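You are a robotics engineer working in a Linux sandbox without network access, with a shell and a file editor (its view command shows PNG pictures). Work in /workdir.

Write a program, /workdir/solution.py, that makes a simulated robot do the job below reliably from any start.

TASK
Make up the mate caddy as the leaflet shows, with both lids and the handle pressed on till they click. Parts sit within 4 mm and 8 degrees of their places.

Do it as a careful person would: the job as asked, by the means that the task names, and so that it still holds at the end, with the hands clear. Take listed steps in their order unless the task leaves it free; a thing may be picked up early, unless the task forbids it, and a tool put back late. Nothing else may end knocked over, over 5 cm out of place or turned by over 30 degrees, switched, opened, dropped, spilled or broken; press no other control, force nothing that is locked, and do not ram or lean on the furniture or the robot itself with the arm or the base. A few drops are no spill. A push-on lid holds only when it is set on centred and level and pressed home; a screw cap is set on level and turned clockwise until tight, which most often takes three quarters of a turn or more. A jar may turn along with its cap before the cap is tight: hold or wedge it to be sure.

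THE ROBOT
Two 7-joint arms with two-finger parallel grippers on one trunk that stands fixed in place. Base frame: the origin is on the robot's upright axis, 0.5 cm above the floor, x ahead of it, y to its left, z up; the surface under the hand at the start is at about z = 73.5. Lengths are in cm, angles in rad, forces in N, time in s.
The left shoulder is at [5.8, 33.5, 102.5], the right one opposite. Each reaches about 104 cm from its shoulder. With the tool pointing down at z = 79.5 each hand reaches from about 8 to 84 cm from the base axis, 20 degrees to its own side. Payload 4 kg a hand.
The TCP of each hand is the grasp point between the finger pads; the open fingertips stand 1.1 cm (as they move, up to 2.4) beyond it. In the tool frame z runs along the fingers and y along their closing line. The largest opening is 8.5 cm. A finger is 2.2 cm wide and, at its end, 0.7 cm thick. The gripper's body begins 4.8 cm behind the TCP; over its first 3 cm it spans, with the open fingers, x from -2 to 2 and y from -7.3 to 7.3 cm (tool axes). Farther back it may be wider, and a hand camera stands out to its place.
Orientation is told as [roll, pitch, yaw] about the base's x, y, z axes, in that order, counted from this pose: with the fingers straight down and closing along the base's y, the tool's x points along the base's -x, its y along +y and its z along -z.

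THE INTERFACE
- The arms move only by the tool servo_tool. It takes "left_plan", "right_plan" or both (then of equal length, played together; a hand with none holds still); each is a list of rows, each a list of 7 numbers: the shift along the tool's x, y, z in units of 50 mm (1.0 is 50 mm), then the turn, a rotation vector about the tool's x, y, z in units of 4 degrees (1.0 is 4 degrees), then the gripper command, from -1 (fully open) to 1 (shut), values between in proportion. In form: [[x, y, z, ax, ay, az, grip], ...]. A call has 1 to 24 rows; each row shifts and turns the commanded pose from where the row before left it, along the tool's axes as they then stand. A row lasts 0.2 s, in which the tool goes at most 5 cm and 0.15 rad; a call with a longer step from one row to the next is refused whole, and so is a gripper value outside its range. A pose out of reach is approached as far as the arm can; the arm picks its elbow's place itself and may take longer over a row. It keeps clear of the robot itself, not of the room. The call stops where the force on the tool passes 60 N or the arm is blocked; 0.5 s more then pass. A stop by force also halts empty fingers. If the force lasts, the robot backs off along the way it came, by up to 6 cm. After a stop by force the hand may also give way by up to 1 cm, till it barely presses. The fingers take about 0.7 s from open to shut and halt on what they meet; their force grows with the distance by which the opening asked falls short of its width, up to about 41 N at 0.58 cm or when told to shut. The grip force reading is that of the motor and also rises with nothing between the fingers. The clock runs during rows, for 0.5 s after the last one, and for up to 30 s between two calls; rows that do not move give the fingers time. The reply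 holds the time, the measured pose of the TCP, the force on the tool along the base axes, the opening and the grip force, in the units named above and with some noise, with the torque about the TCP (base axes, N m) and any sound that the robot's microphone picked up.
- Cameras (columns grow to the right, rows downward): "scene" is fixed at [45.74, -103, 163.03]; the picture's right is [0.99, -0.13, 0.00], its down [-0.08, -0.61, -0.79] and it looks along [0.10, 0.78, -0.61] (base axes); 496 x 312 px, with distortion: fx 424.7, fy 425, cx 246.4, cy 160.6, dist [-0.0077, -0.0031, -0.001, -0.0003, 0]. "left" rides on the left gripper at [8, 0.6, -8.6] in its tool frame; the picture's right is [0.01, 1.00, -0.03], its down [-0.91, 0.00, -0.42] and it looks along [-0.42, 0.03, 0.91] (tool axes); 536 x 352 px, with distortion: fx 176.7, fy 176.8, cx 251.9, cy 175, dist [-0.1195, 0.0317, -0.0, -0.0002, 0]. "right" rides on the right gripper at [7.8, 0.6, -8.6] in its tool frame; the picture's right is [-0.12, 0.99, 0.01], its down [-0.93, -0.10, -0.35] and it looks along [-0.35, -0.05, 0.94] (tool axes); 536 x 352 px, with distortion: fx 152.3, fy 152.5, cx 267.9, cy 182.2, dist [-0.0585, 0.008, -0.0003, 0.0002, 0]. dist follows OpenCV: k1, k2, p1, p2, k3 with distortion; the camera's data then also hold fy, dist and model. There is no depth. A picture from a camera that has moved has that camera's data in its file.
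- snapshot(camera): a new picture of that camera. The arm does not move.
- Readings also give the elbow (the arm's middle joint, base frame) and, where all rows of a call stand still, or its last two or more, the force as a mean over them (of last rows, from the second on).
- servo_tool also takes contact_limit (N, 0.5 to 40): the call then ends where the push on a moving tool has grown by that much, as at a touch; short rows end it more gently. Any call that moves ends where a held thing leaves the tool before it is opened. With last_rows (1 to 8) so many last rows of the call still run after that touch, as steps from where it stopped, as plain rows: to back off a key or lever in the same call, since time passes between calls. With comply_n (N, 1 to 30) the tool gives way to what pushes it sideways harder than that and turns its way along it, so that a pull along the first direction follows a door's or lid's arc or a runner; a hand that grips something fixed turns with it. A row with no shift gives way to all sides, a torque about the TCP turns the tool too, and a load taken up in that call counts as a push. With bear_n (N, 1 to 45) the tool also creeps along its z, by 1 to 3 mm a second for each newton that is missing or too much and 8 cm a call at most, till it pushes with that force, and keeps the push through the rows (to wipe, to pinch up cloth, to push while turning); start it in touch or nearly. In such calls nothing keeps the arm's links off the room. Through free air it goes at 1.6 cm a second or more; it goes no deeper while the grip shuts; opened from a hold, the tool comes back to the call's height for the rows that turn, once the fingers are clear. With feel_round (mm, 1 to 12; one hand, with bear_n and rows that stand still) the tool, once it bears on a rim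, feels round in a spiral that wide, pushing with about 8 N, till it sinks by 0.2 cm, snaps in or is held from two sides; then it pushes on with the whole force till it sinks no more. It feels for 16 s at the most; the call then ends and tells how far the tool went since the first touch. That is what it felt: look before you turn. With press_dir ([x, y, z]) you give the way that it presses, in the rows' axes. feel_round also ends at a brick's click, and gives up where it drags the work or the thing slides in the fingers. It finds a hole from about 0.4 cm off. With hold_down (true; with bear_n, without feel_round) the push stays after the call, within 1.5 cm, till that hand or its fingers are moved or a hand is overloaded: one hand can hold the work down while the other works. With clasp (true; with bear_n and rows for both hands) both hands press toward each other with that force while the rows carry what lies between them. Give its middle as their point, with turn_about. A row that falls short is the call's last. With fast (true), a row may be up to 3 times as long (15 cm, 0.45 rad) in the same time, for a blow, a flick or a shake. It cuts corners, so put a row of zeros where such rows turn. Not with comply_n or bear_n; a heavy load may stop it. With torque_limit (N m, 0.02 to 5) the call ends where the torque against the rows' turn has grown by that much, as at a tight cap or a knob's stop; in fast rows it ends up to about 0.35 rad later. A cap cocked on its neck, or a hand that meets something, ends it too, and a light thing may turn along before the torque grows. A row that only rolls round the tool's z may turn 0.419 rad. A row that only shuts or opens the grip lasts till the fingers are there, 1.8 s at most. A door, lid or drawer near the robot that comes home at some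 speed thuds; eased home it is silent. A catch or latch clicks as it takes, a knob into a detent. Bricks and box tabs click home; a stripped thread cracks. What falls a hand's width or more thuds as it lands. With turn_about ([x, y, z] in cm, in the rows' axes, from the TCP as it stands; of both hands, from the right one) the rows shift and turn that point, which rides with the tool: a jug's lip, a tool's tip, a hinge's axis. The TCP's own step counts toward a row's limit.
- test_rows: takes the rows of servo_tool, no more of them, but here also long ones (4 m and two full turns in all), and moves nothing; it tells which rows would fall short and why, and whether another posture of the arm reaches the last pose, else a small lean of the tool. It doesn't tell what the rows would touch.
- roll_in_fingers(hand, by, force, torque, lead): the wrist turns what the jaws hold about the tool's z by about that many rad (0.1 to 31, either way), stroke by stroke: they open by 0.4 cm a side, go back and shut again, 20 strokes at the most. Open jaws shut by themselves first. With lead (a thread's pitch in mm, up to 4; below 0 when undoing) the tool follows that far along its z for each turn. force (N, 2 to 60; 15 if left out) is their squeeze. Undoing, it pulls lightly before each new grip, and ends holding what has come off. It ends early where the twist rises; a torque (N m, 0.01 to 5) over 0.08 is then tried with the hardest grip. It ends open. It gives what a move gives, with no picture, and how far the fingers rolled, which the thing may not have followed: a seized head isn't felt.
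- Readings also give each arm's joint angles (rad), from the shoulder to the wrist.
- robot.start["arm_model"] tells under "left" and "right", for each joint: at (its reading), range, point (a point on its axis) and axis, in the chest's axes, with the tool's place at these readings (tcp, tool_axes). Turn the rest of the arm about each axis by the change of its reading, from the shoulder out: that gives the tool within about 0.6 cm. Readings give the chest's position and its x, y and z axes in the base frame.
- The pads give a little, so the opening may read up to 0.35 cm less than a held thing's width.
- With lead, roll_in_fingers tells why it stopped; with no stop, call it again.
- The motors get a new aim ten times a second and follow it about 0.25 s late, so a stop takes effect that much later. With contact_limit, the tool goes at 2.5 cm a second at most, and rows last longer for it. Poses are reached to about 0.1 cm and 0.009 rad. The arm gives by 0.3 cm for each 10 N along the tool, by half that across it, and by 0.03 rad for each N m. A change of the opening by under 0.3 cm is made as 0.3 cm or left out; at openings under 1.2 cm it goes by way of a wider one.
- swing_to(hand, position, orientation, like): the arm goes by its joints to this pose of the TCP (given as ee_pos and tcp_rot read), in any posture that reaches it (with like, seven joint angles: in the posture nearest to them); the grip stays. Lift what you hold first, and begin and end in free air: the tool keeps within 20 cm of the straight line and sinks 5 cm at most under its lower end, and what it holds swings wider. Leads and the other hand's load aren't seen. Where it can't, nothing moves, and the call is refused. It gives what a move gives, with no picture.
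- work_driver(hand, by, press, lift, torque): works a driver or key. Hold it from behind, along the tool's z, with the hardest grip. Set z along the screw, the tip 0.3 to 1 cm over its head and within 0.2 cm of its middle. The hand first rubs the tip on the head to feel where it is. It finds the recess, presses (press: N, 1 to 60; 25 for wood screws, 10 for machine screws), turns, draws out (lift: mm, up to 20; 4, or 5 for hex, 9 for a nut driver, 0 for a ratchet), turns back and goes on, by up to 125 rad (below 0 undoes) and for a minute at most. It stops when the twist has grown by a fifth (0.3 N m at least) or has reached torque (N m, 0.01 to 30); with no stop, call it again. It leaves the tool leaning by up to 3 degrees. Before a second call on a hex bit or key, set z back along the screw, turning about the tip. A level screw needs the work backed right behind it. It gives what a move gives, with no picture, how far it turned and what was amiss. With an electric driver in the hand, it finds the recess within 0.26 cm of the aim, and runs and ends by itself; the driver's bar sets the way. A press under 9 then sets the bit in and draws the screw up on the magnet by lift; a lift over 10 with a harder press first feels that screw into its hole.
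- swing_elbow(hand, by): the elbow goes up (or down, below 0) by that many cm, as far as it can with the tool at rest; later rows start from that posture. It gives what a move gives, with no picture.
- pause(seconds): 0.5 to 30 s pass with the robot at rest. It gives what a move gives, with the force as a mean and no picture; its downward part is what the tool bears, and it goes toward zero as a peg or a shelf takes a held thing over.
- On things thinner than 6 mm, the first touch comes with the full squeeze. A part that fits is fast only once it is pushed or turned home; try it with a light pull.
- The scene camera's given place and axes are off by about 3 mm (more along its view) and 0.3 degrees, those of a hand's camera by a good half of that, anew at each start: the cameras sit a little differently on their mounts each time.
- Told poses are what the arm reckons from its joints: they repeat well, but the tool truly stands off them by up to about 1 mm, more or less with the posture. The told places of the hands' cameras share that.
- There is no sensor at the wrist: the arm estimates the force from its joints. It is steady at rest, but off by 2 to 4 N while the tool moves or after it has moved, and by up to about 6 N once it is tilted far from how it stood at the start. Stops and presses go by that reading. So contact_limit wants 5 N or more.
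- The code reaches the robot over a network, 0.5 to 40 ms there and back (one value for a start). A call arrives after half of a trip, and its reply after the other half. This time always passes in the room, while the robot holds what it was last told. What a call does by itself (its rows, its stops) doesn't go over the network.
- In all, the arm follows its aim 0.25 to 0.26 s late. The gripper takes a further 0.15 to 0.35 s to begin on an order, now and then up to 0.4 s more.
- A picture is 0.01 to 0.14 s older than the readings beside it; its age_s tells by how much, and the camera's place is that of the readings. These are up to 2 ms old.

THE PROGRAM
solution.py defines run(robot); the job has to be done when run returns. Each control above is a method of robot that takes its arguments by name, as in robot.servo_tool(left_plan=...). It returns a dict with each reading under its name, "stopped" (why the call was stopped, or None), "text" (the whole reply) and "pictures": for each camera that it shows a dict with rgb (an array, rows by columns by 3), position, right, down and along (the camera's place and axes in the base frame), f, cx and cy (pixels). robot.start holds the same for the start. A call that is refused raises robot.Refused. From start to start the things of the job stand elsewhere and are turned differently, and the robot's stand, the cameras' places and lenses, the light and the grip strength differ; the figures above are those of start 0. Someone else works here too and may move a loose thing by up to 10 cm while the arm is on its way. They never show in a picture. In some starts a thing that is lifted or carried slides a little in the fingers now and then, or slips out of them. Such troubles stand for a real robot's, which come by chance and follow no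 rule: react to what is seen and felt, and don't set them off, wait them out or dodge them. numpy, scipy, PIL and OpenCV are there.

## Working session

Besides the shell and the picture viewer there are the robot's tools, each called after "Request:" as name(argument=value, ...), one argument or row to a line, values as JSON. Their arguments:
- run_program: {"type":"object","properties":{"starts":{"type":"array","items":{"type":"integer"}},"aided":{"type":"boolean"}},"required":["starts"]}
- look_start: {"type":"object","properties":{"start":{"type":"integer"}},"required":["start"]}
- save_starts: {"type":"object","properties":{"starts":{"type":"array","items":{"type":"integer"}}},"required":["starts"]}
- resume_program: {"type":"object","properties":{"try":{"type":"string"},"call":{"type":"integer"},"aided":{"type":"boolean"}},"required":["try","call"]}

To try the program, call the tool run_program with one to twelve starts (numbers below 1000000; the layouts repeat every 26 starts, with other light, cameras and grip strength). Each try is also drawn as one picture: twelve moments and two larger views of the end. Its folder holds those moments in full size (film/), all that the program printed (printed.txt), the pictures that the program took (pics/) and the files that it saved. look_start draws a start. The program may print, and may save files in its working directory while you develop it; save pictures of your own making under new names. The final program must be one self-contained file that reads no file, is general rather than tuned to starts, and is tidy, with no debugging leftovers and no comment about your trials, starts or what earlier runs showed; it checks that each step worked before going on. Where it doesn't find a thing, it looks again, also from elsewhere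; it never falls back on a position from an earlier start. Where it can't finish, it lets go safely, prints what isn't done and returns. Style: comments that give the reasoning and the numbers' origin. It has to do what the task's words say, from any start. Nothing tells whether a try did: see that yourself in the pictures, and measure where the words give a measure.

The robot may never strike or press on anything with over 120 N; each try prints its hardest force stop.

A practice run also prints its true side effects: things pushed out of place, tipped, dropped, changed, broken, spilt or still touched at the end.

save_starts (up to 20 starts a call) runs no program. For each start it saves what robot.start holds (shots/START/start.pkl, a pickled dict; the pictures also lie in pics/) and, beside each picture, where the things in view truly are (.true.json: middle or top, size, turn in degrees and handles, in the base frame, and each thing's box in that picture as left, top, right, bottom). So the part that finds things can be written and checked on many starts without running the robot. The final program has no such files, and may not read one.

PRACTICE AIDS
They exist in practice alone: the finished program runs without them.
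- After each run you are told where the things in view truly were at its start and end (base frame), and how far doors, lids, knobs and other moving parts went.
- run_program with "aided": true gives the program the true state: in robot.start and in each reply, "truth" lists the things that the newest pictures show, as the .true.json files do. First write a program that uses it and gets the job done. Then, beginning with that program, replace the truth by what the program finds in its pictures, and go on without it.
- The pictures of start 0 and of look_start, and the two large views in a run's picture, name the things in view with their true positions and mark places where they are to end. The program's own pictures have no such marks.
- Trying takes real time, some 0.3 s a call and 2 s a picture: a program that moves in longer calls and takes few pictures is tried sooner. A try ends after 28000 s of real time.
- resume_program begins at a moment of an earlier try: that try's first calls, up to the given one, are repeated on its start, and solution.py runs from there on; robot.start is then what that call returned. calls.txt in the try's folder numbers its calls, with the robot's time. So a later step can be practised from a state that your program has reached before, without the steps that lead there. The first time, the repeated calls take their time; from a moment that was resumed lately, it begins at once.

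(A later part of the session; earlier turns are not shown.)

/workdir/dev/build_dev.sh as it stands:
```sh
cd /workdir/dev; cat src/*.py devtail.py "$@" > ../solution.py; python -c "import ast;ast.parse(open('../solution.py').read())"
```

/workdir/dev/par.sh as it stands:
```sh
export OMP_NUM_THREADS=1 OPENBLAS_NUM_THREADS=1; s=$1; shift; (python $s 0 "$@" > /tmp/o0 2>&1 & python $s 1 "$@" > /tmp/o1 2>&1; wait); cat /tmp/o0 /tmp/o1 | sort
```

```bash
cd /workdir/dev && head -c 29000 src/f_job.py
```

```text
# ----------------------------------------------------------------------------
# The job
# ----------------------------------------------------------------------------

# Where the hands stop to look over the table (x, y to the arm's own side, z):
# first round, and those made while something is still missing.
ROUNDS = [[(40, 42, 103), (64, 42, 103), (64, 13, 103), (40, 13, 103)],
          [(52, 48, 100), (70, 28, 104), (52, 22, 100), (52, 2, 100)],
          [(34, 28, 100), (56, 34, 110), (70, 6, 104)]]
# How the aim is varied, in the box's axes, from one try at putting a part in to
# the next. The tightest fit, that of the handle's legs, has 0.12 cm to spare.
NUDGES = np.array([(0, 0, 0), (0, 0, 0), (0, 1, 0), (0, -1, 0), (1, 2, 0), (-1, -2, 0), (-1, 1, 0), (1, -1, 0)]) * 0.16
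PRESSES = (12, 18, 25, 33, 40, 45)  # N; rising to the hardest that a push fit needs
TRIES = 10  # for each part


class Job:
    def __init__(self, robot):
        link = Link(robot)
        self.arms = [Arm(link, "left"), Arm(link, "right")]
        self.scene = Scene(link, self.arms)
        self.planner = Planner(self.scene, self.arms)

    # --- getting about ---

    def other(self, arm):
        return self.arms[arm is self.arms[0]]

    def travel(self, arm, end):
        """One arm works at a time, unless the other is holding something up."""
        if not self.other(arm).load:
            self.retire(self.other(arm))
        self.cross(arm, end)

    def retire(self, arm):
        if length((arm.aim - arm.home)[:3, 3]) > 2:
            self.cross(arm, arm.home)

    def cross(self, arm, end):
        """Rows let the elbow wander as the arm turns about its shoulder, so an empty
        hand does that by the joints."""
        perches = arm.perches(arm.aim, end)
        if not arm.load and (arm.twisted or length((perches[0] - perches[-1])[:3, 3]) > 18):
            self.steer(arm, perches[0])
            self.check_room(arm, [p for a, b in zip(perches, perches[1:]) for p in line(a, b, 5, 1)], 5)
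            for perch in perches[1:]:
                arm.swing(perch)
        self.steer(arm, end)

    def check_room(self, arm, route, gap):
        if self.other(arm).load and self.planner.gap_to_arm(arm, np.array(route), self.other(arm)) < gap:
            raise Setback("the other arm is in the way")

    def steer(self, arm, end):
        for _ in range(3):
            route = self.planner.route(arm, end)
            self.check_room(arm, route, 1)
            done = arm.follow(route)
            if not done:
                arm.follow([arm.aim] * 3)  # if the fingers are empty, they have shut by then
            self.check_load(arm)
            arm.raise_elbow()
            if done:
                return
        raise Setback("the arm didn't get there")

    @staticmethod
    def check_load(arm):
        """What the opening tells. If it is that of the bombilla's stem, then the
        thicker grip is below the fingertips, wherever it was taken."""
        part = arm.load
        if part and arm.opening < 0.12:
            arm.load = None
            raise Setback("it slipped out of the fingers")
        if part and part.shape is BOMBILLA and arm.opening < part.scale:
            tips = part.own(apply(arm.tool, fingertip(arm.opening) * UP))[2]
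            if 8 < tips < 11.5:
                arm.hold = arm.hold @ pose((tips - 12.8) * part.scale * UP)
                part.pose = arm.tool @ arm.hold

    # --- looking ---

    def glance(self, arm):
        """The hand's picture and the scene's. Pictures lag, so stand still first."""
        arm.follow([arm.aim])
        self.check_load(arm)
        return [self.scene.picture(arm.side), self.scene.picture("scene")]

    def look_round(self, arm, target, count, distance=27, earlier=()):
        """Pictures of a point from that many new sides, as far as the arm gets there."""
        other, views = self.other(arm), []
        arm.asked = FULL_OPENING
        for _ in range(count):
            with suppress(Setback):
                tool = self.planner.viewpoint(arm, target, distance, [*earlier, *views], other if other.load else None)
                self.travel(arm, tool)
                arm.follow([arm.aim])
                views.append(self.scene.picture(arm.side))
        return views

    def look_closely(self, spot, earlier=()):
        views = []
        for arm in sorted(self.arms, key=lambda arm: length(arm.shoulder - spot)):
            views += self.look_round(arm, spot, 3 - len(views), 30, earlier)
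        return views + [self.scene.picture("scene")]

    def make_round(self, stops):
        """From home and back. The hand leans outwards by as much as its camera looks back."""
        views = []
        for arm in self.arms:
            for x, y, z in stops:
                arm.swing(pose((x, y * arm.mirror, z), tool_axes(np.pi, 26 * DEG)))
                arm.set_opening(FULL_OPENING)
                views.append(self.scene.picture(arm.side))
            arm.swing(arm.home)
        return views + [self.scene.picture("scene")]

    def survey(self):
        """Find everything; then gauge the cameras by close pictures of the box."""
        scene, views = self.scene, []
        for arm in self.arms:
            arm.go(shifted(arm.aim, max(105 - arm.aim[2, 3], 0) * UP), 4)
            arm.swing(arm.home)
        for count, stops in enumerate(ROUNDS, 1):
            if scene.missing():
                views += self.make_round(stops)
                scene.take_stock(views, 2 * SEEN / count)  # with more pictures, less is left to chance
        missing = [thing.name for thing in scene.missing() if thing.name in STEPS or thing is scene.box]
        if missing:
            raise Setback("not found: " + ", ".join(missing))
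        close = [view for arm in self.arms[::-1] for view in self.look_round(arm, scene.box.middle(), 4)]
        scene.calibrate(views + close)
        for thing in (scene.box, scene.plate):
            scene.check_ends(thing, views + close)

    def find(self, thing):
        """Look for a thing that may not be where it was: round there, then
        everywhere. A new pose has to stand up to a close look from other sides."""
        scene, last = self.scene, thing.pose
        below = thing.middle() + (scene.table - thing.bottom(last)) * UP
        for stops in (None, *ROUNDS):
            if stops:
                self.park()
            views = self.make_round(stops) if stops else self.look_closely(below)
            for _ in range(4):
                guess = thing.pose
                if not scene.recover(thing, views, below, 90 if stops else 30):
                    break
                if thing.apart(thing.pose, guess) < 0.8:
                    return
                views += self.look_closely(thing.middle(), views)
            scene.move(thing, last)
        raise Setback(f"the {thing.name} can't be found")

    def watch(self, arm, thing):
        """Look till two looks in a row agree on where it is, since someone may
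        be moving it just now. Whether it was seen."""
        for _ in range(8):
            before = thing.pose
            if not self.scene.review(self.glance(arm), thing):
                return False
            if thing.apart(thing.pose, before) < 0.5:
                break
        return True

    # --- handling a part ---

    def take(self, part, plan):
        arm, grasp, step = plan.arm, plan.grasp, STEPS[part.name]
        arm.asked = min(grasp.width + step.spare, FULL_OPENING)
        planned = part.pose
        near = backed(planned @ grasp.tool, step.stand_off)
        for station in (arm.drawn_in(shifted(near, 8 * UP)), near):
            self.travel(arm, station)
            if not self.watch(arm, part) and station is near:
                raise Setback("it isn't where it was")
            if part.apart(part.pose, planned) > 1.2:
                raise Setback("it has been moved", lost=False)
        aimed = part.pose
        tool = aimed @ grasp.tool
        arm.settle(backed(tool, step.stand_off - 1), within=0.15)
        touched = not arm.go(tool, 0.5, contact_limit=7)
        self.watch(arm, part)
        if touched and length((part.pose @ grasp.tool - arm.tool)[:3, 3]) < 1.5:
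            # The tips have met what it lies on, and the hand has given way: ease back down.
            aimed, tool = part.pose, part.pose @ grasp.tool
            if not arm.go(tool, 0.07, contact_limit=5):
                arm.go(shifted(arm.aim, 0.1 * UP))
        blocked = (tool - arm.tool)[:3, 3] @ tool[:3, 2] > 0.6
        if blocked or length((part.pose - aimed) @ grasp.tool[:, 3]) > 0.5:
            arm.go(backed(tool, step.stand_off), 1.0)
            raise Setback("the fingers met something" if blocked else "it has been moved", lost=blocked)
        arm.set_opening(grasp.width + 0.3)
        arm.set_opening(0)
        if abs(arm.opening - grasp.width) > 0.55 or arm.opening < 0.12:
            arm.set_opening(max(arm.opening, grasp.width) + 1)
            arm.go(backed(tool, step.stand_off), 1.0)
            raise Setback("the fingers didn't get it")
        arm.load, arm.hold = part, inverse(arm.tool) @ part.pose
        arm.hold[1, 3] -= (arm.hold @ grasp.tool)[1, 3]  # the jaws have centred it
        arm.go(arm.drawn_in(shifted(arm.aim, self.planner.lift(arm) * UP)), 0.7)
        self.scene.inspect_load(arm, self.glance(arm))

    def release(self, arm):
        """Let go by degrees, since a sudden release from the full squeeze kicks
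        a light thing aside, and draw the fingers off. If the part comes along,
        put it back and open wider. Gives the pictures from after that."""
        part, width, down = arm.load, arm.opening, arm.aim
        arm.load = None
        for extra in (-0.33, 0.0, 0.35):
            if width + extra > 0.3:
                arm.set_opening(width + extra)
        for extra in (1.0, 2.5, 5.5):
            if extra > 1:
                arm.go(down, 0.4, contact_limit=7)
            arm.set_opening(width + extra)
            arm.go(backed(down, STEPS[part.name].stand_off), 1.0)
            views = self.glance(arm)
            if not self.scene.clings(part, arm, views):
                break
        return views

    def set_down(self, arm, spot):
        """Put the load on the table at that spot; with None, on whatever is below."""
        part = arm.load
        if spot is not None:
            self.travel(arm, arm.drawn_in(shifted(spot @ inverse(arm.hold), 4 * UP)))
            self.scene.inspect_load(arm, self.glance(arm))
            arm.go(shifted(spot @ inverse(arm.hold), 1.0 * UP), 1.0)
        arm.go(shifted(arm.aim, (self.scene.table - 0.3 - part.bottom(part.pose)) * UP), 0.3, contact_limit=6)
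        self.release(arm)

    def line_up(self, arm, helped):
        """See afresh how the part sits in the fingers and where its seat is. One
        camera tells depth poorly, so in doubt the other hand looks on from the side."""
        scene, part, helper = self.scene, arm.load, self.other(arm)
        views = []
        if helped:
            views = self.look_round(helper, part.pose[:3, 3], 2, 30)
            self.retire(helper)
        views += self.glance(arm)
        sure = scene.inspect_load(arm, views) & scene.review(views, scene.box)
        if STEPS[part.name].guide:
            scene.inspect(scene.things[STEPS[part.name].guide], views)
        if not sure and not helped:
            self.line_up(arm, True)

    def insert(self, arm, spin):
        """Put the load into its seat, turned there by `spin`, and press it home."""
        part = arm.load
        step = STEPS[part.name]
        entry = step.entry * part.scale
        ends = np.array([part.shape.low, part.shape.high]) * EX * part.scale

        def tool_at(height, nudge=np.zeros(3)):
            return self.planner.seat(part) @ pose(nudge + height * UP) @ spin @ inverse(arm.hold)

        arm.heard = ""
        self.travel(arm, arm.drawn_in(tool_at(entry + HOVER + 2.5)))  # it may have slid down on the way
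        self.line_up(arm, False)
        for attempt, nudge in enumerate(NUDGES):
            for look in range(4):
                hover = tool_at(entry + HOVER)
                if not self.planner.can_put(arm, tool_at(0)):
                    raise Setback("it can't go in as it is held")
                if length(offset(hover, arm.aim)[:2]) > 4:
                    self.travel(arm, hover)
                arm.go(hover, 1.0)
                self.line_up(arm, attempt in (1, 4) and look == 0)
                if part.apart(part.pose, tool_at(entry + HOVER) @ arm.hold) < 0.6:
                    break
            arm.settle(tool_at(entry + HOVER / 2, nudge), apply(arm.hold, ends), 0.1)
            arm.go(tool_at(-0.4, nudge), 0.4, contact_limit=8)
            self.check_load(arm)
            # What clicks stops a little short till it is pressed, and the bombilla's
            # height in the fingers is hard to see; on a rim they stop far higher.
            short = (arm.tool - tool_at(0))[2, 3]
            is_in = short < (0.5 * entry if step.clicks or part.shape is BOMBILLA else 0.45)
            if "snap" in arm.heard or (is_in and (not step.clicks or self.press(arm))):
                part.pose = shifted(part.pose, (self.planner.seat(part) - part.pose)[2, 3] * UP)
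                return
            arm.go(shifted(arm.aim, (tool_at(entry + HOVER) - arm.aim)[2, 3] * UP), 1.0)
        raise Setback("it won't go in")

    def press(self, arm):
        """Press straight down, ever harder, till it clicks. Whether it did."""
        for force in PRESSES:
            if "snap" not in arm.heard:
                self.check_load(arm)
                arm.follow([arm.aim] * 4, bear_n=force, press_dir=(arm.aim[:3, :3].T @ -UP).tolist())
        return "snap" in arm.heard

    def in_place(self, part, views):
        """Whether it is seen within the task's 4 mm and 8 degrees of its place."""
        return (self.scene.inspect(part, views) and lean(part.pose) < 8 * DEG
                and length(part.middle() - part.middle(self.planner.place(part))) < 0.4)

    def sits_right(self, part, views):
        """The same, in doubt from close by. The bombilla needs that anyway: it
        may have tipped against its tube, which only shows from the side."""
        if part.shape is not BOMBILLA and self.in_place(part, views):
            return True
        views = self.look_closely(part.middle())
        self.scene.track(self.scene.box, views)
        return self.in_place(part, views)

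    def check(self, part, views, fussy):
        """A bombilla that has tipped leans by 3 degrees, which takes up nearly all
        of the 4 mm. Half of that is beyond the error of seeing it."""
        self.scene.track(self.scene.box, views)
        if not self.sits_right(part, views):
            raise Setback("it doesn't sit as it should")
        if fussy and part.shape is BOMBILLA:
            grip = apply(part.pose - self.planner.place(part), 10.7 * part.scale * UP)
            if length(grip[:2]) > 0.3 or lean(part.pose) > 1.35 * DEG:
                raise Setback("it leans in its tube", lost=False)

    def fit_part(self, part):
        failed = []
        for attempt in range(TRIES):
            plan = None
            try:
                plan = self.planner.plan(part, failed)
                spin = inverse(self.planner.seat(part)) @ plan.goal
                self.take(part, plan)
                if not plan.final:
                    self.set_down(plan.arm, plan.goal)
                    if lean(plan.goal) > 0.3:  # it won't have stayed quite as it was left
                        self.find(part)
                    continue
                self.insert(plan.arm, spin)
                self.check(part, self.release(plan.arm), attempt < 3)
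                part.seated = True
                return
            except Setback as setback:
                print(f"{part.name}: {setback}")
                self.empty_hands()
                if setback.lost:
                    failed += [plan] * bool(plan)
                    self.find(part)
        raise Setback(f"gave up on the {part.name}")

    def empty_hands(self):
        for arm in self.arms:
            if arm.load:
                with suppress(Setback):
                    self.set_down(arm, self.planner.refuge(arm))
            if arm.load:
                self.set_down(arm, None)

    def park(self):
        for arm in self.arms * 2:  # one may be in the other's way at first
            with suppress(Setback):
                self.retire(arm)

    def assemble(self, parts):
        self.survey()
        for part in parts:
            self.fit_part(part)
        # A last look at the whole. A closed tin is where its lid is, and only what lies loose can be set right.
        views = self.look_closely(self.scene.box.middle() + 4 * UP)
        self.scene.track(self.scene.box, views)
        for part in parts:
            part.seated = part.shape is TIN or self.sits_right(part, views)
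            if not part.seated and part.shape in (GOURD, BOMBILLA):
                self.fit_part(part)

    def work(self):
        parts = [self.scene.things[name] for name in STEPS]
        for stage in (partial(self.assemble, parts), self.empty_hands, self.park):
            try:
                stage()
            except Exception as trouble:  # whatever it was, the hands still have to let go and get clear
                print(f"Stopped: {trouble}")
        undone = [part.name for part in parts if not part.seated]
        print("Not done: " + ", ".join(undone) if undone else "The caddy is made up.")


def run(robot):
    Job(robot).work()
```

```bash
cd /workdir/dev && sed -n 78,175p src/e_plan.py; cat devtail.py drop.py cfg.py sum.py t26.py ed.py
```

```text
    for (xa, ra), (xb, rb), handicap in zip(WELLS, WELLS[1:], (2.0, 0.8)):
        x, width = (xa + ra + xb - rb) / 2 * scale, (xb - rb - xa - ra) * scale
        for pitch, yaw in itertools.product(PITCHES[:9], (np.pi / 2, -np.pi / 2)):
            for depth, cost in ((0.55 + 0.9 * abs(np.sin(pitch)), pitch_cost(pitch) - 1),
                                (0.45, 1.4 * pitch_cost(pitch) - 0.8), (0.22 * scale, 3 * pitch_cost(pitch))):
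                grasps.append(Grasp(pinch(np.array([x, 0, 0.3 * scale]), depth, width, yaw, pitch), width,
                                    cost + handicap, (len(grasps),)))
    x, inner, outer = np.array([*WELLS[1], PLATE.high[1]]) * scale
    for pitch, yaw, side in itertools.product(PITCHES[:11], (0, np.pi), (1, -1)):
        tool = pinch(np.array([x, side * (inner + outer) / 2, 0.3 * scale]), 0.22 * scale, outer - inner, yaw, pitch)
        grasps.append(Grasp(tool, outer - inner, 12 + 3 * pitch_cost(pitch), (len(grasps),), False))
    return grasps


def handle_grasps(scale, toppled):
    """Pinches on the middle of the bar. Straight from above the bar would hide
    the legs from the hand's camera, so the hand is rolled about it. A finger
    can't get under a bar that lies on the table, so a toppled handle is stood
    up by one of its legs."""
    bar, width = pose(BAR_HEIGHT * scale * UP), 1.8 * scale
    ends = either_way(np.eye(4))
    grasps = [Grasp(end @ bar @ pose(axes=turn(EX * roll)) @ pinch(np.zeros(3), 1.5, width, 0, pitch), width,
                    pitch_cost(pitch) + ((abs(roll) - 25 * DEG) / (15 * DEG)) ** 2, (pitch, roll))
              for pitch in PITCHES[:9] for roll in np.array([25, -25, 35, -35, 50, -50]) * DEG for end in ends]
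    if toppled:
        flat, leg = TOPPLED[HANDLE], 0.5 * scale
        for end, yaw in itertools.product(ends, (0, np.pi)):
            lying = end @ pose(axes=flat.T)
            grasps += [Grasp(lying @ pinch(flat @ bar[:3, 3], 0.75 * scale, width, yaw, pitch), width, 1,
                             ("bar", yaw, pitch), False) for pitch in PITCHES[:7]]
            holds = [(12.5, pitch) for pitch in (20, 30, 40, 50)] + list(itertools.product((12.5, 8, 4), (0, -20, -40)))
            grasps += [Grasp(lying @ pinch(flat @ (x, 0, z) * scale, 0.75 * scale, leg, yaw - np.pi / 2,
                                           pitch * DEG * np.cos(yaw)), leg, 12.5 / z, (x, z, yaw, pitch), False)
                       for x in (13.05, -13.05) for z, pitch in holds]
    return grasps


@dataclass
class Step:
    """How one part goes into the caddy; lengths at scale 1."""
    seat: np.ndarray  # its origin in the box's axes
    entry: float  # how far above that it begins to go in
    grasps: Callable
    spare: float  # by how much the jaws open wider than it, to take it
    stand_off: float  # how far the hand backs away till the tips are clear of it
    guide: str = ""  # the part that it goes into, if not the box itself
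    clicks: bool = False


def tin_step(well):
    return Step(np.array([well[0], 0, FLOOR]), WALL - FLOOR,
                partial(round_grasps, holds=[(6.2, 1.4, 5.2)], lying_holds=[(5.8, 1.1, 5.2), (2.0, 1.1, 5.2)],
                        wall=(2.2, 0.8)), 2.0, 5.0, "well plate")


def lid_step(well, tin):
    return Step(np.array([well[0], 0, FLOOR + TIN_HEIGHT - PLUG]), PLUG + 0.5,
                partial(round_grasps, holds=[(2.1, 0.65, 1.55)], lying_holds=[(0.87, 0.7, 5.4)] * 2),
                1.8, 4.0, tin, clicks=True)


# In the leaflet's order: the plate, with its large well at the tube's end; the
# green tin in the far well and the white one in the middle; their lids; the
# gourd in the large well; the bombilla in the tube; the handle.
STEPS = {
    "well plate": Step(LEDGE * UP, 6.0 - LEDGE, plate_grasps, 1.5, 5.0),
    "yerba tin": tin_step(WELLS[0]),
    "sugar tin": tin_step(WELLS[1]),
    "yerba tin lid": lid_step(WELLS[0], "yerba tin"),
    "sugar tin lid": lid_step(WELLS[1], "sugar tin"),
    "mate gourd": Step(np.array([WELLS[2][0], 0, FLOOR]), WALL - FLOOR,
                       partial(round_grasps, holds=[(6.8, 1.1, 5.0)], lying_holds=[(6.6, 1.1, 5.0), (3.4, 1.1, 5.7)],
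                               wall=(2.0, 1.0)), 2.2, 4.5, "well plate"),
    "bombilla": Step(TUBE + FLOOR * UP, 6.0 - FLOOR,
                     partial(round_grasps, holds=[(10.8, 1.2, 1.28), (14.2, 1.2, 0.76)],
                             lying_holds=[(10.75, 0.48, 1.28)] * 2 + [(1.9, 0.45, 1.18)]), 1.8, 8.0),
    "caddy handle": Step(SOCKET_FLOOR * UP, WALL - SOCKET_FLOOR, handle_grasps, 2.2, 5.0, clicks=True),
}
HOVER = 1.0  # cm between a part and its opening while they are lined up
LIFT = 2.0  # cm by which a part is first raised
BLOCKED = 1e5  # the cost of a way that touches something


def backed(tools, by):
    return shifted(tools, -by * tools[..., :3, 2])


class Planner:
    def __init__(self, scene, arms):
        self.scene, self.arms = scene, arms

    def clearance(self, tools, balls, skip=(), table=True):
        """For each tool pose, the least gap between its balls and anything."""
        points = apply(tools, balls[:, :3])
        gaps = points[..., 2] - self.scene.table if table else np.full(points.shape[:2], np.inf)
        for thing in self.scene.known():
            if thing not in skip:
                gaps = np.minimum(gaps, thing.distance(points, 8.0))

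# ======================= development only =======================
import pickle, time, traceback, sys
def true_scale(T): return (T['mate caddy box']['size'][0]+T['caddy handle']['size'][0]+T['well plate']['size'][0])/(27.6+26.7+23.06)
SH={'mate caddy box':BOX,'well plate':PLATE,'yerba tin':TIN,'sugar tin':TIN,'yerba tin lid':LID,'sugar tin lid':LID,'mate gourd':GOURD,'bombilla':BOMBILLA,'caddy handle':HANDLE,'parts board':BOARD,'leaflet':LEAFLET}
def true_pose(t,sc,table=None,T=None):
    R=turn(UP*t['yaw']*DEG)
    if t['name']=='leaflet': return pose([*t['centre'][:2],t['foot_top_z'][0]],R)@pose((0,-t['size'][1]/2,0))
    return pose(np.array(t['centre'])-R@SH[t['name']].middle*sc,R)
class Spy:
    def __init__(s,r):
        s.r=r; s.start=r.start; s.Refused=r.Refused; s.T={}; s.n=0; s.last=r.start; s.log=[]; s.job=s.part=s.phase=None; s.t0=time.time(); s.fresh=set()
        s.note(r.start,'start',{}); s.log.append(dict(n=0,name='start',reply=r.start,T=dict(s.T)))
    def note(s,rep,name,kw):
        if name!='snapshot': s.fresh=set()
        for t in rep.get('truth') or []:
            o=s.T.get(t['name']); s.T[t['name']]=t; s.fresh.add(t['name'])
            held=[a for a in (s.job.arms if s.job else []) if a.load and a.load.name==t['name']]
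            if o and not held and (length(np.subtract(o['centre'],t['centre']))>.25 or abs(o['tilt']-t['tilt'])>2):
                print(f'      MOVED {t["name"]}',o['centre'],o['yaw'],o['tilt'],'->',t['centre'],t['yaw'],t['tilt'])
    def __getattr__(s,name):
        def f(**kw):
            try: rep=getattr(s.r,name)(**kw)
            except s.r.Refused as e:
                print('REFUSED',name,e); raise
            s.n+=1
            if name not in('snapshot','test_rows'):
                s.last=rep; sd=kw.get('hand') or ('left' if 'left_plan' in kw else 'right')
                extra=[l for l in rep['text'].split('\n') if not l.startswith(('left_','right_','chest','clock','left joints allow','right joints allow'))]
                print(f'   #{s.n} {rep["clock"]} {name[:7]} {sd[0]} n={len(kw.get(sd+"_plan",[]))}',*[f'{k[:4]}={v}' for k,v in kw.items() if k in('contact_limit','bear_n','feel_round')],rep[sd+'_ee_pos'],'F',rep[sd+'_ft_force'],'w',rep[sd+'_grip_width'],'q',np.round(rep[sd+'_joint angles'],1).tolist(),' | '.join(extra)[:260].replace('the force on the tool changed by as much as was asked; the commanded pose now lies on the row\'s line, as far along as the tool got','TOUCH'))
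            s.note(rep,name,kw)
            if name=='snapshot':
                sc=s.job.scene
                s.log.append(dict(n=s.n,name=kw['camera'],reply=rep,readings={k:v for k,v in s.last.items() if k not in('pictures','truth','text')},T=dict(s.T),fresh=set(s.fresh),part=s.part,phase=s.phase,
                  loads={a.side:(a.load.name,a.hold) for a in s.job.arms if a.load},poses={n:(t.pose,t.scale,t.seated) for n,t in sc.things.items()},trims={k:c.trim.copy() for k,c in sc.cameras.items()},table=sc.table,edges=sc.edges,rest=sc.rest.pose,holders=[(h.round,h.pose,h.scale) for h in sc.holders]))
            return {k:v for k,v in rep.items() if k!='truth'}
        return f
def wrap(obj,name,after=None,before=None):
    f=getattr(obj,name)
    def g(*a,**k):
        if before: before(*a,**k)
        t=time.process_time(); r=f(*a,**k)
        if after: after(r,time.process_time()-t,*a,**k)
        return r
    setattr(obj,name,g)
def meddle(job,spy): pass
def run(robot):
    np.set_printoptions(precision=2,suppress=True,linewidth=200)
    spy=Spy(robot); job=spy.job=Job(spy); S=job.scene; sups=[]; old={}
    def ph(p,get):
        def g(*a,**k): spy.phase=p; spy.part=get(*a).name; print('==',p,spy.part)
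        return g
    wrap(job,'take',before=ph('take',lambda p,pl:p)); wrap(job,'insert',before=ph('insert',lambda a,s:a.load)); wrap(job,'set_down',before=ph('set_down',lambda a,s:a.load)); wrap(job,'find',before=ph('find',lambda p:p))
    def verr(t):
        if t.name not in spy.fresh: return f'at {t.middle()} lean {lean(t.pose)/DEG:.1f}'
        T=spy.T[t.name]; e=t.middle()-T['centre']; y=(np.arctan2(t.pose[1,0],t.pose[0,0])/DEG-T['yaw']+90)%180-90
        return f'err {e} lean {lean(t.pose)/DEG:.1f}/{T["tilt"]}'+('' if t.round else f' dyaw {y:.1f}')+(' BIGERR' if length(e)>.35 else '')
    wrap(S,'fit',lambda r,t,*a,**k:sups.append(r))
    def pre(t): sups.clear(); old[0]=t.pose
    def post(tag,t,r,cpu,show=True):
        d=t.apart(t.pose,old[0])
        if show or d>0 or len(sups)>1: print(f'      {tag} [{len(spy.log)-1}] {t.name}: {"" if r else "UNSEEN "}{sups[0].support:.2f}({sups[0].count})'+(f'/{max(sups[1:]).support:.2f}' if len(sups)>1 else '')+f' d {d:.2f}',verr(t),f'cpu {cpu:.1f}')
    wrap(S,'track',lambda r,c,t,v,cl=True:post('track' if cl else 'side',t,r,c,cl),lambda t,*a:pre(t))
    wrap(S,'inspect',lambda r,c,t,*a:post('insp',t,r,c),lambda t,*a:pre(t))
    wrap(S,'recover',lambda r,c,t,*a:post('RECOVER',t,r,c),lambda t,*a:pre(t))
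    wrap(S,'inspect_load',lambda r,c,a,v:post('load',a.load,r,c),lambda a,v:pre(a.load))
    wrap(S,'clings',lambda r,c,t,*a:print('      CLINGS' if r else '      free',f'{sups[0].support:.2f}/{sups[1].support:.2f}'),lambda t,*a:pre(t))
    def result(r,c,t,v):
        T=spy.T; name=t.name; b=S.box.pose; out=f'RESULT {name} {r} seen {(t.middle()-t.middle(job.planner.place(t)))@b[:3,:3]} {lean(t.pose)/DEG:.1f}'
        if name in T:
            b=true_pose(T['mate caddy box'],spy.sc); u=T[name]
            out+=f' true {apply(inverse(b),u["centre"])-(SH[name].middle+STEPS[name].seat)*spy.sc} {u["tilt"]}'
        print(out)
    wrap(job,'in_place',result)
    def surveyed(*a):
        if spy.T: spy.sc=true_scale(spy.T)
        print('SURVEY table',round(S.table,2),'scale',round(S.box.scale,3))
        for t in S.known(S.rest,*S.holders): print('   stock',t.name,verr(t).replace('BIGERR','') if t.shape in(LEAFLET,BOARD) else verr(t))
    wrap(job,'survey',surveyed)
    wrap(job.planner,'plan',lambda p,t,part,*a:print('PLAN',part.name,p.arm.side,[k if isinstance(k,str) else round(float(k),2) for k in p.grasp.kind],'lean',round(180-lean(part.pose@p.grasp.tool)/DEG),round(180-lean(p.goal@p.grasp.tool)/DEG),'cost',round(p.cost,2),'final',p.final,'' if p.final else f'to {p.goal[:3,3]} {lean(p.goal)/DEG:.0f}','cpu',round(t,1)))
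    def traced(f):
        def g(*a):
            try: return f(*a)
            except Setback: raise
            except Exception: traceback.print_exc(file=sys.stdout); raise
        return g
    job.assemble=traced(job.assemble)
    meddle(job,spy)
    try: job.work()
    except Exception: traceback.print_exc(file=sys.stdout)
    pickle.dump(spy.log,open('log.pkl','wb'))
    print('END real',round(time.time()-spy.t0),'cpu',round(time.process_time()))
    print(' '*2500)

def meddle(job,spy):
    rng=np.random.default_rng(int(sum(spy.start['left_ee_pos'])*1000+spy.start['pictures']['left']['f']*10)+SEED)
    todo={str(n):rng.uniform(*WHERE) for n in rng.choice(NAMES,COUNT,replace=False)}
    print('MEDDLE',{k:round(v,2) for k,v in todo.items()})
    for arm in job.arms:
        def follow(poses,arm=arm,f=arm.follow,**o):
            if arm.load and arm.load.name in todo and spy.phase=='insert' and len(poses)>3 and not o:
                k=int(todo.pop(arm.load.name)*len(poses)); f(poses[:max(1,k-2)])
                print('MEDDLE drop',arm.load.name,'height',round(arm.load.bottom(arm.load.pose)-job.scene.table,1),'box',job.scene.box.own(arm.load.middle()))
                arm.asked=arm.opening+(1.0 if arm.load.shape is not PLATE else 1.5); f((poses[max(1,k-2):]+poses[-1:]*3)[:3]); f([arm.aim]*2); arm.set_opening(0)
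                return False
            return f(poses,**o)
        arm.follow=follow
SEED=1; WHERE=(.3,1.0); NAMES=list(STEPS); COUNT=3; TRIES=6
import sys,glob,re
for d in sorted(glob.glob(f'/workdir/runs/{sys.argv[1]}_*')):
    if not glob.glob(d+'/printed.txt'): continue
    L=open(d+'/printed.txt').read().split('\n'); out=[]; cur=None; tries={}
    worst=(0,'')
    for l in L:
        if l.startswith('== insert'): cur=l[10:]
        if 'cont=8' in l: tries[cur]=tries.get(cur,0)+1
        if 'MOVED' in l:
            a,b=[eval(x) for x in re.findall(r'\[[^\]]*\]',l)]
            if max(abs(x-y) for x,y in zip(a,b))>.8: out.append(l)
        elif re.search(r'BIGERR|CLINGS|UNSEEN|RESULT.*False|REFUSED|Traceback|Error|^Not done|^[a-z][a-z ]+: |^Stopped|^the |== set_down|RECOVER|MEDDLE',l) and not ('side [' in l and 'd 0.00' in l and 'BIGERR' not in l): out.append(l)
        elif re.search('thud|left the tool|blocked|passe',l): out.append(l[:28]+' … '+l[l.rindex(']')+1:])
    R={}
    for l in L:
        if l.startswith('RESULT') and 'true [' in l:
            v=[float(x) for x in l.split('true [')[1].split(']')[0].split()]; R[l[7:].split(' True')[0].split(' False')[0]]=round(sum(x*x for x in v)**.5,2)
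    print('###',d.split('/')[-1],[l for l in L if l.startswith(('END','The caddy'))],{k:v for k,v in tries.items() if v>1},{k:v for k,v in R.items() if v>.26})
    n=int(sys.argv[2]) if len(sys.argv)>2 else 12
    for l in out[:n]: print('  ',re.sub(' +',' ',l)[:150])
    if len(out)>n: print('   ...',len(out))
from lab import *
names=[a.replace('_',' ') for a in sys.argv[2:] if a[0]!='0']; D=sorted(d for p in sys.argv[2:] if p[0]=='0' for d in glob.glob(f'/workdir/runs/{p}*'))
rng=np.random.default_rng(int(sys.argv[1])); tot={}
for d in D[int(sys.argv[1])::2]:
    r=Rec(d)
    for n in names:
        I=[i for i,e in enumerate(r.L) if e.get('part')==n and e.get('phase')=='take']
        if not I: continue
        S=scene_at(r,I[0]); P=Planner(S,r.arms); t=S.things[n]; a=t.middle(); b=P.seat(t)[:3,3]; k=0
        for _ in range(300):
            spot=a+(b-a)*rng.uniform(0.1,1)+rng.normal(size=3)*9; spot[2]=S.table
            at=t.placed(turn(UP*rng.uniform(0,6.3))@TOPPLED.get(t.shape,np.eye(3)),spot)
            pts=apply(at,t.shape.points*t.scale)
            gap=min(o.distance(pts).min() for o in S.known(t,S.rest))
            if gap<0 or S.inside_edge(t.middle(at))<1: continue
            t.pose=at; out=[]; t0=time.time()
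            for step in range(4):
                try: p=P.plan(t)
                except Setback: out.append('FAIL'); break
                out.append(f'{p.arm.side[0]}{p.cost:.0f}')
                if p.final: break
                t.pose=p.goal
            else: out.append('LOOP')
            bad=out[-1] in('FAIL','LOOP'); tot.setdefault(n,[]).append(bad)
            if bad or len(out)>2: print(d[14:],n,t.middle(at),'axis',at[:3,2],f'gap {gap:.1f}',out,f'cpu {time.time()-t0:.0f}',flush=True)
            k+=1
            if k==5: break
print({n:(sum(v),len(v)) for n,v in tot.items()})
def sub(f,a,b,n=1):
    f='/workdir/dev/'+f; s=open(f).read(); assert a in s,(f,a[:80]); assert n==0 or s.count(a)==n,(f,s.count(a),a[:80]); open(f,'w').write(s.replace(a,b))
def between(f,a,b,new):
    f='/workdir/dev/'+f; s=open(f).read(); i=s.index(a); j=s.index(b,i) if b else len(s); open(f,'w').write(s[:i]+new+s[j:])
```

```bash
cd /workdir/dev && sh build_dev.sh && (time timeout 550 sh par.sh t26.py 025 yerba_tin mate_gourd) 2>&1 | tail -40
```

```text
025_start55 yerba tin [87.19 -7.57 75.99] axis [0.76 0.65 0.  ] gap 1.2 ['FAIL'] cpu 3
{'yerba tin': (0, 30), 'mate gourd': (0, 30)}
{'yerba tin': (1, 30), 'mate gourd': (0, 25)}

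real	1m45.589s
user	3m6.071s
sys	0m1.009s
```

Request:
run_program(
  starts=[71,72,73,74,75,76,77,79,80,81,82,83],
  aided=true,
)

```text
start 71: the program ran to its end; ended at 738 s after 468 calls; force stops 0; side effects: none; picture: runs/027_start71/film.png
truly, at the start (base frame, cm): mate caddy box middle [55.4, 8.9, 77.2], turned 121.0 degrees; well plate middle [72.8, 37.2, 76.3], turned 98.0 degrees; yerba tin middle [66.8, 53.5, 78.1], turned 129.0 degrees; sugar tin middle [46.3, 45.3, 78.1], turned -148.0 degrees; mate gourd middle [48.7, 33.0, 78.1], turned -110.0 degrees; bombilla middle [81.1, -12.3, 83.0], turned -128.0 degrees; yerba tin lid middle [75.4, 18.2, 75.6], turned -137.0 degrees; sugar tin lid middle [59.3, -13.5, 75.6], turned -31.0 degrees; caddy handle middle [84.9, -12.7, 83.7], turned 92.0 degrees
truly, at the end (base frame, cm): mate caddy box middle [55.0, 8.7, 77.2], turned 121.0 degrees; well plate middle [54.2, 8.2, 78.1], turned 121.0 degrees; yerba tin middle [58.0, 1.9, 78.9], turned 73.0 degrees; sugar tin middle [54.4, 7.9, 78.9], turned 168.0 degrees; mate gourd middle [50.6, 14.1, 78.9], turned -137.0 degrees; bombilla middle [55.1, 18.4, 82.6], turned -95.0 degrees; yerba tin lid middle [58.0, 1.9, 83.4], turned -150.0 degrees; sugar tin lid middle [54.4, 7.9, 83.4], turned -16.0 degrees; caddy handle middle [54.1, 8.1, 84.0], turned 121.0 degrees

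start 72: the program ran to its end; ended at 832 s after 545 calls; force stops 0; side effects: none; picture: runs/027_start72/film.png
truly, at the start (base frame, cm): mate caddy box middle [57.3, -9.2, 76.3], turned -93.0 degrees; well plate middle [65.5, 23.0, 75.4], turned 49.0 degrees; yerba tin middle [72.8, -0.9, 77.1], turned 19.0 degrees; sugar tin middle [69.5, -16.0, 77.1], turned -144.0 degrees; mate gourd middle [34.7, 13.9, 77.1], turned -7.0 degrees; bombilla middle [60.0, -41.2, 81.9], turned -89.0 degrees; yerba tin lid middle [40.8, -4.9, 74.7], turned 104.0 degrees; sugar tin lid middle [45.1, -29.6, 74.7], turned -148.0 degrees; caddy handle middle [67.6, -40.1, 82.6], turned 86.0 degrees; ribbed rest middle [65.2, 23.0, 74.3], turned -104.0 degrees
truly, at the end (base frame, cm): mate caddy box middle [57.5, -9.0, 76.3], turned -94.0 degrees; well plate middle [58.5, -9.1, 77.1], turned -94.0 degrees; yerba tin middle [59.0, -2.0, 77.9], turned 15.0 degrees; sugar tin middle [58.6, -8.8, 77.9], turned -131.0 degrees; mate gourd middle [58.1, -15.8, 77.9], turned -46.0 degrees; bombilla middle [52.1, -16.6, 81.5], turned -64.0 degrees; yerba tin lid middle [59.0, -2.0, 82.2], turned 116.0 degrees; sugar tin lid middle [58.6, -8.8, 82.2], turned -135.0 degrees; caddy handle middle [58.5, -9.1, 82.8], turned 86.0 degrees

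start 73: the program ran to its end; ended at 1024 s after 622 calls; force stops 0; side effects: none; picture: runs/027_start73/film.png
truly, at the start (base frame, cm): mate caddy box middle [50.1, 8.4, 77.9], turned 170.0 degrees; well plate middle [72.6, 36.6, 77.0], turned -100.0 degrees; yerba tin middle [47.4, -4.8, 78.8], turned -145.0 degrees; sugar tin middle [78.2, 11.5, 78.8], turned -49.0 degrees; mate gourd middle [57.4, 26.3, 78.8], turned -130.0 degrees; bombilla middle [68.9, -28.7, 84.0], turned -96.0 degrees; yerba tin lid middle [63.5, -4.1, 76.2], turned 175.0 degrees; sugar tin lid middle [48.8, -17.6, 76.2], turned -32.0 degrees; caddy handle middle [76.0, -29.5, 84.8], turned -96.0 degrees; parts board middle [73.5, -29.2, 77.5], turned -96.0 degrees; ribbed rest middle [72.9, 36.4, 75.7], turned -94.0 degrees
truly, at the end (base frame, cm): mate caddy box middle [50.2, 8.3, 77.9], turned 170.0 degrees; well plate middle [50.0, 7.2, 78.8], turned 170.0 degrees; yerba tin middle [57.7, 6.0, 79.6], turned -134.0 degrees; sugar tin middle [50.4, 7.2, 79.6], turned -88.0 degrees; mate gourd middle [42.9, 8.5, 79.6], turned -155.0 degrees; bombilla middle [42.4, 15.1, 83.6], turned -51.0 degrees; yerba tin lid middle [57.7, 6.0, 84.4], turned -176.0 degrees; sugar tin lid middle [50.4, 7.2, 84.4], turned -10.0 degrees; caddy handle middle [50.0, 7.3, 85.0], turned -10.0 degrees

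start 74: the program ran to its end; ended at 722 s after 483 calls; force stops 0; side effects: none; picture: runs/027_start74/film.png
truly, at the start (base frame, cm): mate caddy box middle [70.8, -12.3, 77.0], turned 62.0 degrees; well plate middle [79.7, 15.1, 76.2], turned 80.0 degrees; yerba tin middle [58.6, -2.5, 77.8], turned 113.0 degrees; sugar tin middle [58.1, 27.8, 77.8], turned 139.0 degrees; mate gourd middle [56.4, 11.1, 77.8], turned -20.0 degrees; bombilla middle [59.2, -43.1, 82.6], turned 64.0 degrees; yerba tin lid middle [34.5, -42.8, 75.5], turned -28.0 degrees; sugar tin lid middle [52.0, -6.8, 75.5], turned -99.0 degrees; caddy handle middle [64.5, -48.4, 83.3], turned -142.0 degrees; parts board middle [62.3, -48.0, 76.6], turned -127.0 degrees
truly, at the end (base frame, cm): mate caddy box middle [70.7, -12.1, 77.0], turned 62.0 degrees; well plate middle [69.9, -11.6, 77.8], turned 62.0 degrees; yerba tin middle [66.7, -17.9, 78.6], turned 99.0 degrees; mate gourd middle [73.1, -5.8, 78.6], turned -36.0 degrees; bombilla middle [78.8, -7.4, 82.2], turned 108.0 degrees; yerba tin lid middle [66.7, -17.9, 82.9], turned -11.0 degrees; sugar tin lid middle [69.8, -12.0, 82.9], turned -116.0 degrees; caddy handle middle [69.9, -11.7, 83.5], turned -118.0 degrees

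start 75: the program ran to its end; ended at 688 s after 443 calls; force stops 0; side effects: none; picture: runs/027_start75/film.png
truly, at the start (base frame, cm): mate caddy box middle [68.7, -8.1, 77.1], turned -105.0 degrees; well plate middle [86.9, 17.4, 75.6], turned -111.0 degrees; yerba tin middle [74.5, 16.3, 78.0], turned 105.0 degrees; sugar tin middle [58.0, 7.0, 78.0], turned 66.0 degrees; mate gourd middle [72.1, 33.2, 78.0], turned 163.0 degrees; bombilla middle [63.3, -39.8, 83.1], turned -92.0 degrees; yerba tin lid middle [58.4, -6.2, 75.5], turned -160.0 degrees; sugar tin lid middle [48.5, -28.2, 75.5], turned -149.0 degrees; caddy handle middle [71.3, -41.6, 83.8], turned 89.0 degrees
truly, at the end (base frame, cm): mate caddy box middle [68.6, -7.9, 77.1], turned -105.0 degrees; well plate middle [69.6, -8.1, 78.0], turned -106.0 degrees; yerba tin middle [71.7, -0.9, 78.8], turned 94.0 degrees; sugar tin middle [69.8, -7.7, 78.8], turned 46.0 degrees; mate gourd middle [67.6, -14.8, 78.8], turned 118.0 degrees; bombilla middle [61.4, -14.7, 82.7], turned -61.0 degrees; yerba tin lid middle [71.7, -0.9, 83.4], turned -160.0 degrees; sugar tin lid middle [69.8, -7.7, 83.4], turned -133.0 degrees; caddy handle middle [69.6, -8.2, 84.0], turned 75.0 degrees

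start 76: the program ran to its end; ended at 697 s after 462 calls; force stops 0; side effects: none; picture: runs/027_start76/film.png
truly, at the start (base frame, cm): mate caddy box middle [43.7, -16.8, 75.8], turned -6.0 degrees; well plate middle [81.2, 6.6, 75.1], turned -75.0 degrees; yerba tin middle [60.5, 10.7, 76.7], turned 136.0 degrees; sugar tin middle [54.9, 0.4, 76.7], turned -147.0 degrees; mate gourd middle [64.8, -14.3, 76.7], turned 104.0 degrees; bombilla middle [51.9, -48.9, 81.3], turned 53.0 degrees; yerba tin lid middle [76.5, -18.3, 74.4], turned 90.0 degrees; sugar tin lid middle [40.7, -32.3, 74.4], turned -16.0 degrees; caddy handle middle [58.1, -54.1, 82.0], turned 68.0 degrees; parts board middle [56.0, -53.2, 75.5], turned -112.0 degrees
truly, at the end (base frame, cm): mate caddy box middle [43.8, -16.8, 75.8], turned -6.0 degrees; well plate middle [44.0, -15.8, 76.7], turned -6.0 degrees; yerba tin middle [37.1, -15.0, 77.4], turned 108.0 degrees; sugar tin middle [43.6, -15.7, 77.4], turned -159.0 degrees; mate gourd middle [50.4, -16.4, 77.4], turned 112.0 degrees; bombilla middle [51.1, -22.3, 81.0], turned 95.0 degrees; yerba tin lid middle [37.1, -15.0, 81.7], turned 113.0 degrees; sugar tin lid middle [43.6, -15.7, 81.7], turned 24.0 degrees; caddy handle middle [43.9, -15.8, 82.2], turned 174.0 degrees; parts board middle [55.9, -53.2, 75.5], turned -113.0 degrees

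start 77: the program ran to its end; ended at 651 s after 427 calls; force stops 0; side effects: none; picture: runs/027_start77/film.png
truly, at the start (base frame, cm): mate caddy box middle [64.0, -22.6, 76.5], turned -119.0 degrees; well plate middle [87.5, -2.6, 75.0], turned -72.0 degrees; yerba tin middle [60.1, 3.5, 77.4], turned -122.0 degrees; sugar tin middle [68.0, 7.0, 77.4], turned 11.0 degrees; mate gourd middle [47.0, -23.2, 77.4], turned 7.0 degrees; bombilla middle [61.6, -52.7, 82.2], turned -12.0 degrees; yerba tin lid middle [73.6, -33.7, 75.0], turned 90.0 degrees; sugar tin lid middle [30.6, -38.2, 75.0], turned -44.0 degrees; caddy handle middle [68.3, -56.2, 83.0], turned 80.0 degrees; parts board middle [65.9, -55.8, 76.1], turned -100.0 degrees
truly, at the end (base frame, cm): mate caddy box middle [64.2, -22.6, 76.5], turned -119.0 degrees; well plate middle [65.2, -23.1, 77.4], turned -119.0 degrees; mate gourd middle [62.0, -28.9, 78.1], turned -8.0 degrees; bombilla middle [55.9, -27.5, 81.9], turned 19.0 degrees; yerba tin lid middle [68.6, -16.7, 82.6], turned 109.0 degrees; sugar tin lid middle [65.4, -22.8, 82.6], turned -30.0 degrees; caddy handle middle [65.1, -23.1, 83.2], turned 61.0 degrees

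start 79: the program ran to its end; ended at 1702 s after 1084 calls; force stops 0; side effects: none; picture: runs/027_start79/film.png
truly, at the start (base frame, cm): mate caddy box middle [65.6, -0.5, 77.5], turned -126.0 degrees; well plate middle [76.1, 32.2, 76.4], turned -107.0 degrees; yerba tin middle [42.1, 5.1, 78.5], turned 29.0 degrees; sugar tin middle [56.0, 20.2, 78.5], turned -33.0 degrees; mate gourd middle [45.6, 22.1, 78.5], turned 103.0 degrees; bombilla middle [63.1, -36.3, 83.7], turned -144.0 degrees; yerba tin lid middle [39.8, -12.8, 75.8], turned -8.0 degrees; sugar tin lid middle [49.1, -39.1, 75.8], turned 135.0 degrees; caddy handle middle [71.1, -39.2, 84.5], turned 90.0 degrees
truly, at the end (base frame, cm): mate caddy box middle [64.0, -3.0, 77.5], turned -128.0 degrees; well plate middle [64.9, -3.7, 78.5], turned -128.0 degrees; yerba tin middle [69.8, 2.5, 79.3], turned 21.0 degrees; sugar tin middle [65.1, -3.3, 79.3], turned -54.0 degrees; mate gourd middle [60.4, -9.4, 79.3], turned 66.0 degrees; bombilla middle [54.3, -6.7, 83.3], turned -110.0 degrees; yerba tin lid middle [69.8, 2.5, 84.1], turned 12.0 degrees; sugar tin lid middle [65.1, -3.3, 84.1], turned -114.0 degrees; caddy handle middle [64.8, -3.7, 84.7], turned 52.0 degrees

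start 80: the program ran to its end; ended at 685 s after 439 calls; force stops 0; side effects: none; picture: runs/027_start80/film.png
truly, at the start (base frame, cm): mate caddy box middle [65.7, -6.4, 76.6], turned -17.0 degrees; well plate middle [73.3, 22.9, 75.0], turned -52.0 degrees; yerba tin middle [41.7, 29.8, 77.5], turned 72.0 degrees; sugar tin middle [67.7, 4.2, 77.5], turned -156.0 degrees; mate gourd middle [38.8, 12.5, 77.5], turned -110.0 degrees; bombilla middle [72.6, -38.2, 82.7], turned 78.0 degrees; yerba tin lid middle [52.7, -33.3, 75.0], turned -78.0 degrees; sugar tin lid middle [63.5, -43.1, 75.0], turned 171.0 degrees; caddy handle middle [78.4, -35.8, 83.5], turned 121.0 degrees; ribbed rest middle [73.3, 22.9, 74.4], turned -52.0 degrees
truly, at the end (base frame, cm): mate caddy box middle [65.7, -6.5, 76.6], turned -17.0 degrees; well plate middle [66.1, -5.4, 77.5], turned -17.0 degrees; yerba tin middle [58.8, -3.1, 78.4], turned 40.0 degrees; sugar tin middle [65.7, -5.3, 78.4], turned -172.0 degrees; mate gourd middle [73.1, -7.4, 78.4], turned -139.0 degrees; bombilla middle [72.5, -14.1, 82.3], turned 106.0 degrees; yerba tin lid middle [58.8, -3.1, 83.1], turned -49.0 degrees; sugar tin lid middle [65.7, -5.3, 83.1], turned -161.0 degrees; caddy handle middle [66.0, -5.4, 83.7], turned 163.0 degrees

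start 81: the program ran to its end; ended at 737 s after 468 calls; force stops 0; side effects: none; picture: runs/027_start81/film.png
truly, at the start (base frame, cm): mate caddy box middle [47.0, -27.2, 76.4], turned 40.0 degrees; well plate middle [66.1, -2.2, 75.6], turned -135.0 degrees; yerba tin middle [76.9, 11.6, 77.3], turned 130.0 degrees; sugar tin middle [45.6, 2.4, 77.3], turned -120.0 degrees; mate gourd middle [42.7, 11.7, 77.3], turned -69.0 degrees; bombilla middle [49.7, -57.1, 82.1], turned -66.0 degrees; yerba tin lid middle [70.8, -58.3, 74.9], turned -93.0 degrees; sugar tin lid middle [39.3, -45.7, 74.9], turned -1.0 degrees; caddy handle middle [56.0, -56.7, 82.8], turned 53.0 degrees; parts board middle [55.2, -55.9, 76.1], turned -108.0 degrees; ribbed rest middle [65.6, -2.4, 74.4], turned -136.0 degrees
truly, at the end (base frame, cm): mate caddy box middle [47.1, -27.2, 76.4], turned 40.0 degrees; well plate middle [46.5, -26.4, 77.3], turned 40.0 degrees; yerba tin middle [41.2, -31.0, 78.1], turned 77.0 degrees; sugar tin middle [46.3, -26.6, 78.1], turned -153.0 degrees; mate gourd middle [51.6, -22.1, 78.1], turned -106.0 degrees; bombilla middle [56.3, -25.7, 81.7], turned -27.0 degrees; yerba tin lid middle [41.2, -31.0, 82.4], turned -68.0 degrees; sugar tin lid middle [46.3, -26.6, 82.4], turned 25.0 degrees; caddy handle middle [46.4, -26.4, 83.0], turned 40.0 degrees; parts board middle [55.2, -55.9, 76.1], turned -108.0 degrees

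start 82: the program ran to its end; ended at 847 s after 497 calls; force stops 0; side effects: none; picture: runs/027_start82/film.png
truly, at the start (base frame, cm): mate caddy box middle [61.8, 8.5, 77.3], turned -82.0 degrees; well plate middle [75.9, 30.0, 75.9], turned -87.0 degrees; yerba tin middle [39.6, 34.5, 78.2], turned 119.0 degrees; sugar tin middle [61.6, 31.6, 78.2], turned 93.0 degrees; mate gourd middle [48.0, 24.4, 78.2], turned -137.0 degrees; bombilla middle [80.1, -21.5, 83.1], turned -68.0 degrees; yerba tin lid middle [49.7, -13.7, 75.7], turned 41.0 degrees; sugar tin lid middle [50.0, -3.5, 75.7], turned -142.0 degrees; caddy handle middle [87.1, -21.7, 83.8], turned 94.0 degrees
truly, at the end (base frame, cm): mate caddy box middle [61.7, 8.5, 77.3], turned -82.0 degrees; well plate middle [62.8, 8.6, 78.2], turned -82.0 degrees; yerba tin middle [61.7, 15.9, 78.9], turned 102.0 degrees; sugar tin middle [62.7, 9.0, 78.9], turned 70.0 degrees; mate gourd middle [63.8, 2.0, 78.9], turned -160.0 degrees; bombilla middle [57.9, -0.4, 82.7], turned -46.0 degrees; yerba tin lid middle [61.7, 15.9, 83.4], turned 64.0 degrees; sugar tin lid middle [62.7, 9.0, 83.4], turned -119.0 degrees; caddy handle middle [62.7, 8.6, 84.0], turned 98.0 degrees

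start 83: the program ran to its end; ended at 723 s after 460 calls; force stops 0; side effects: none; picture: runs/027_start83/film.png
truly, at the start (base frame, cm): mate caddy box middle [63.2, -17.0, 75.8], turned -103.0 degrees; well plate middle [81.3, 16.9, 75.1], turned -104.0 degrees; yerba tin middle [62.0, 15.4, 76.7], turned 140.0 degrees; sugar tin middle [44.9, -0.8, 76.7], turned -119.0 degrees; mate gourd middle [51.7, 24.2, 76.7], turned 106.0 degrees; bombilla middle [65.1, -49.5, 81.4], turned 74.0 degrees; yerba tin lid middle [52.2, -41.8, 74.4], turned 57.0 degrees; sugar tin lid middle [78.7, -12.2, 74.4], turned -83.0 degrees; caddy handle middle [72.4, -48.7, 82.1], turned 82.0 degrees; parts board middle [70.1, -48.4, 75.5], turned -98.0 degrees
truly, at the end (base frame, cm): mate caddy box middle [63.0, -16.9, 75.8], turned -104.0 degrees; well plate middle [64.0, -17.1, 76.7], turned -104.0 degrees; yerba tin middle [65.7, -10.4, 77.4], turned 117.0 degrees; sugar tin middle [64.1, -16.7, 77.4], turned -143.0 degrees; mate gourd middle [62.5, -23.3, 77.4], turned 62.0 degrees; bombilla middle [56.4, -23.5, 81.0], turned 106.0 degrees; yerba tin lid middle [65.7, -10.4, 81.7], turned 90.0 degrees; sugar tin lid middle [64.1, -16.7, 81.7], turned -83.0 degrees; caddy handle middle [63.9, -17.1, 82.3], turned 76.0 degrees
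```

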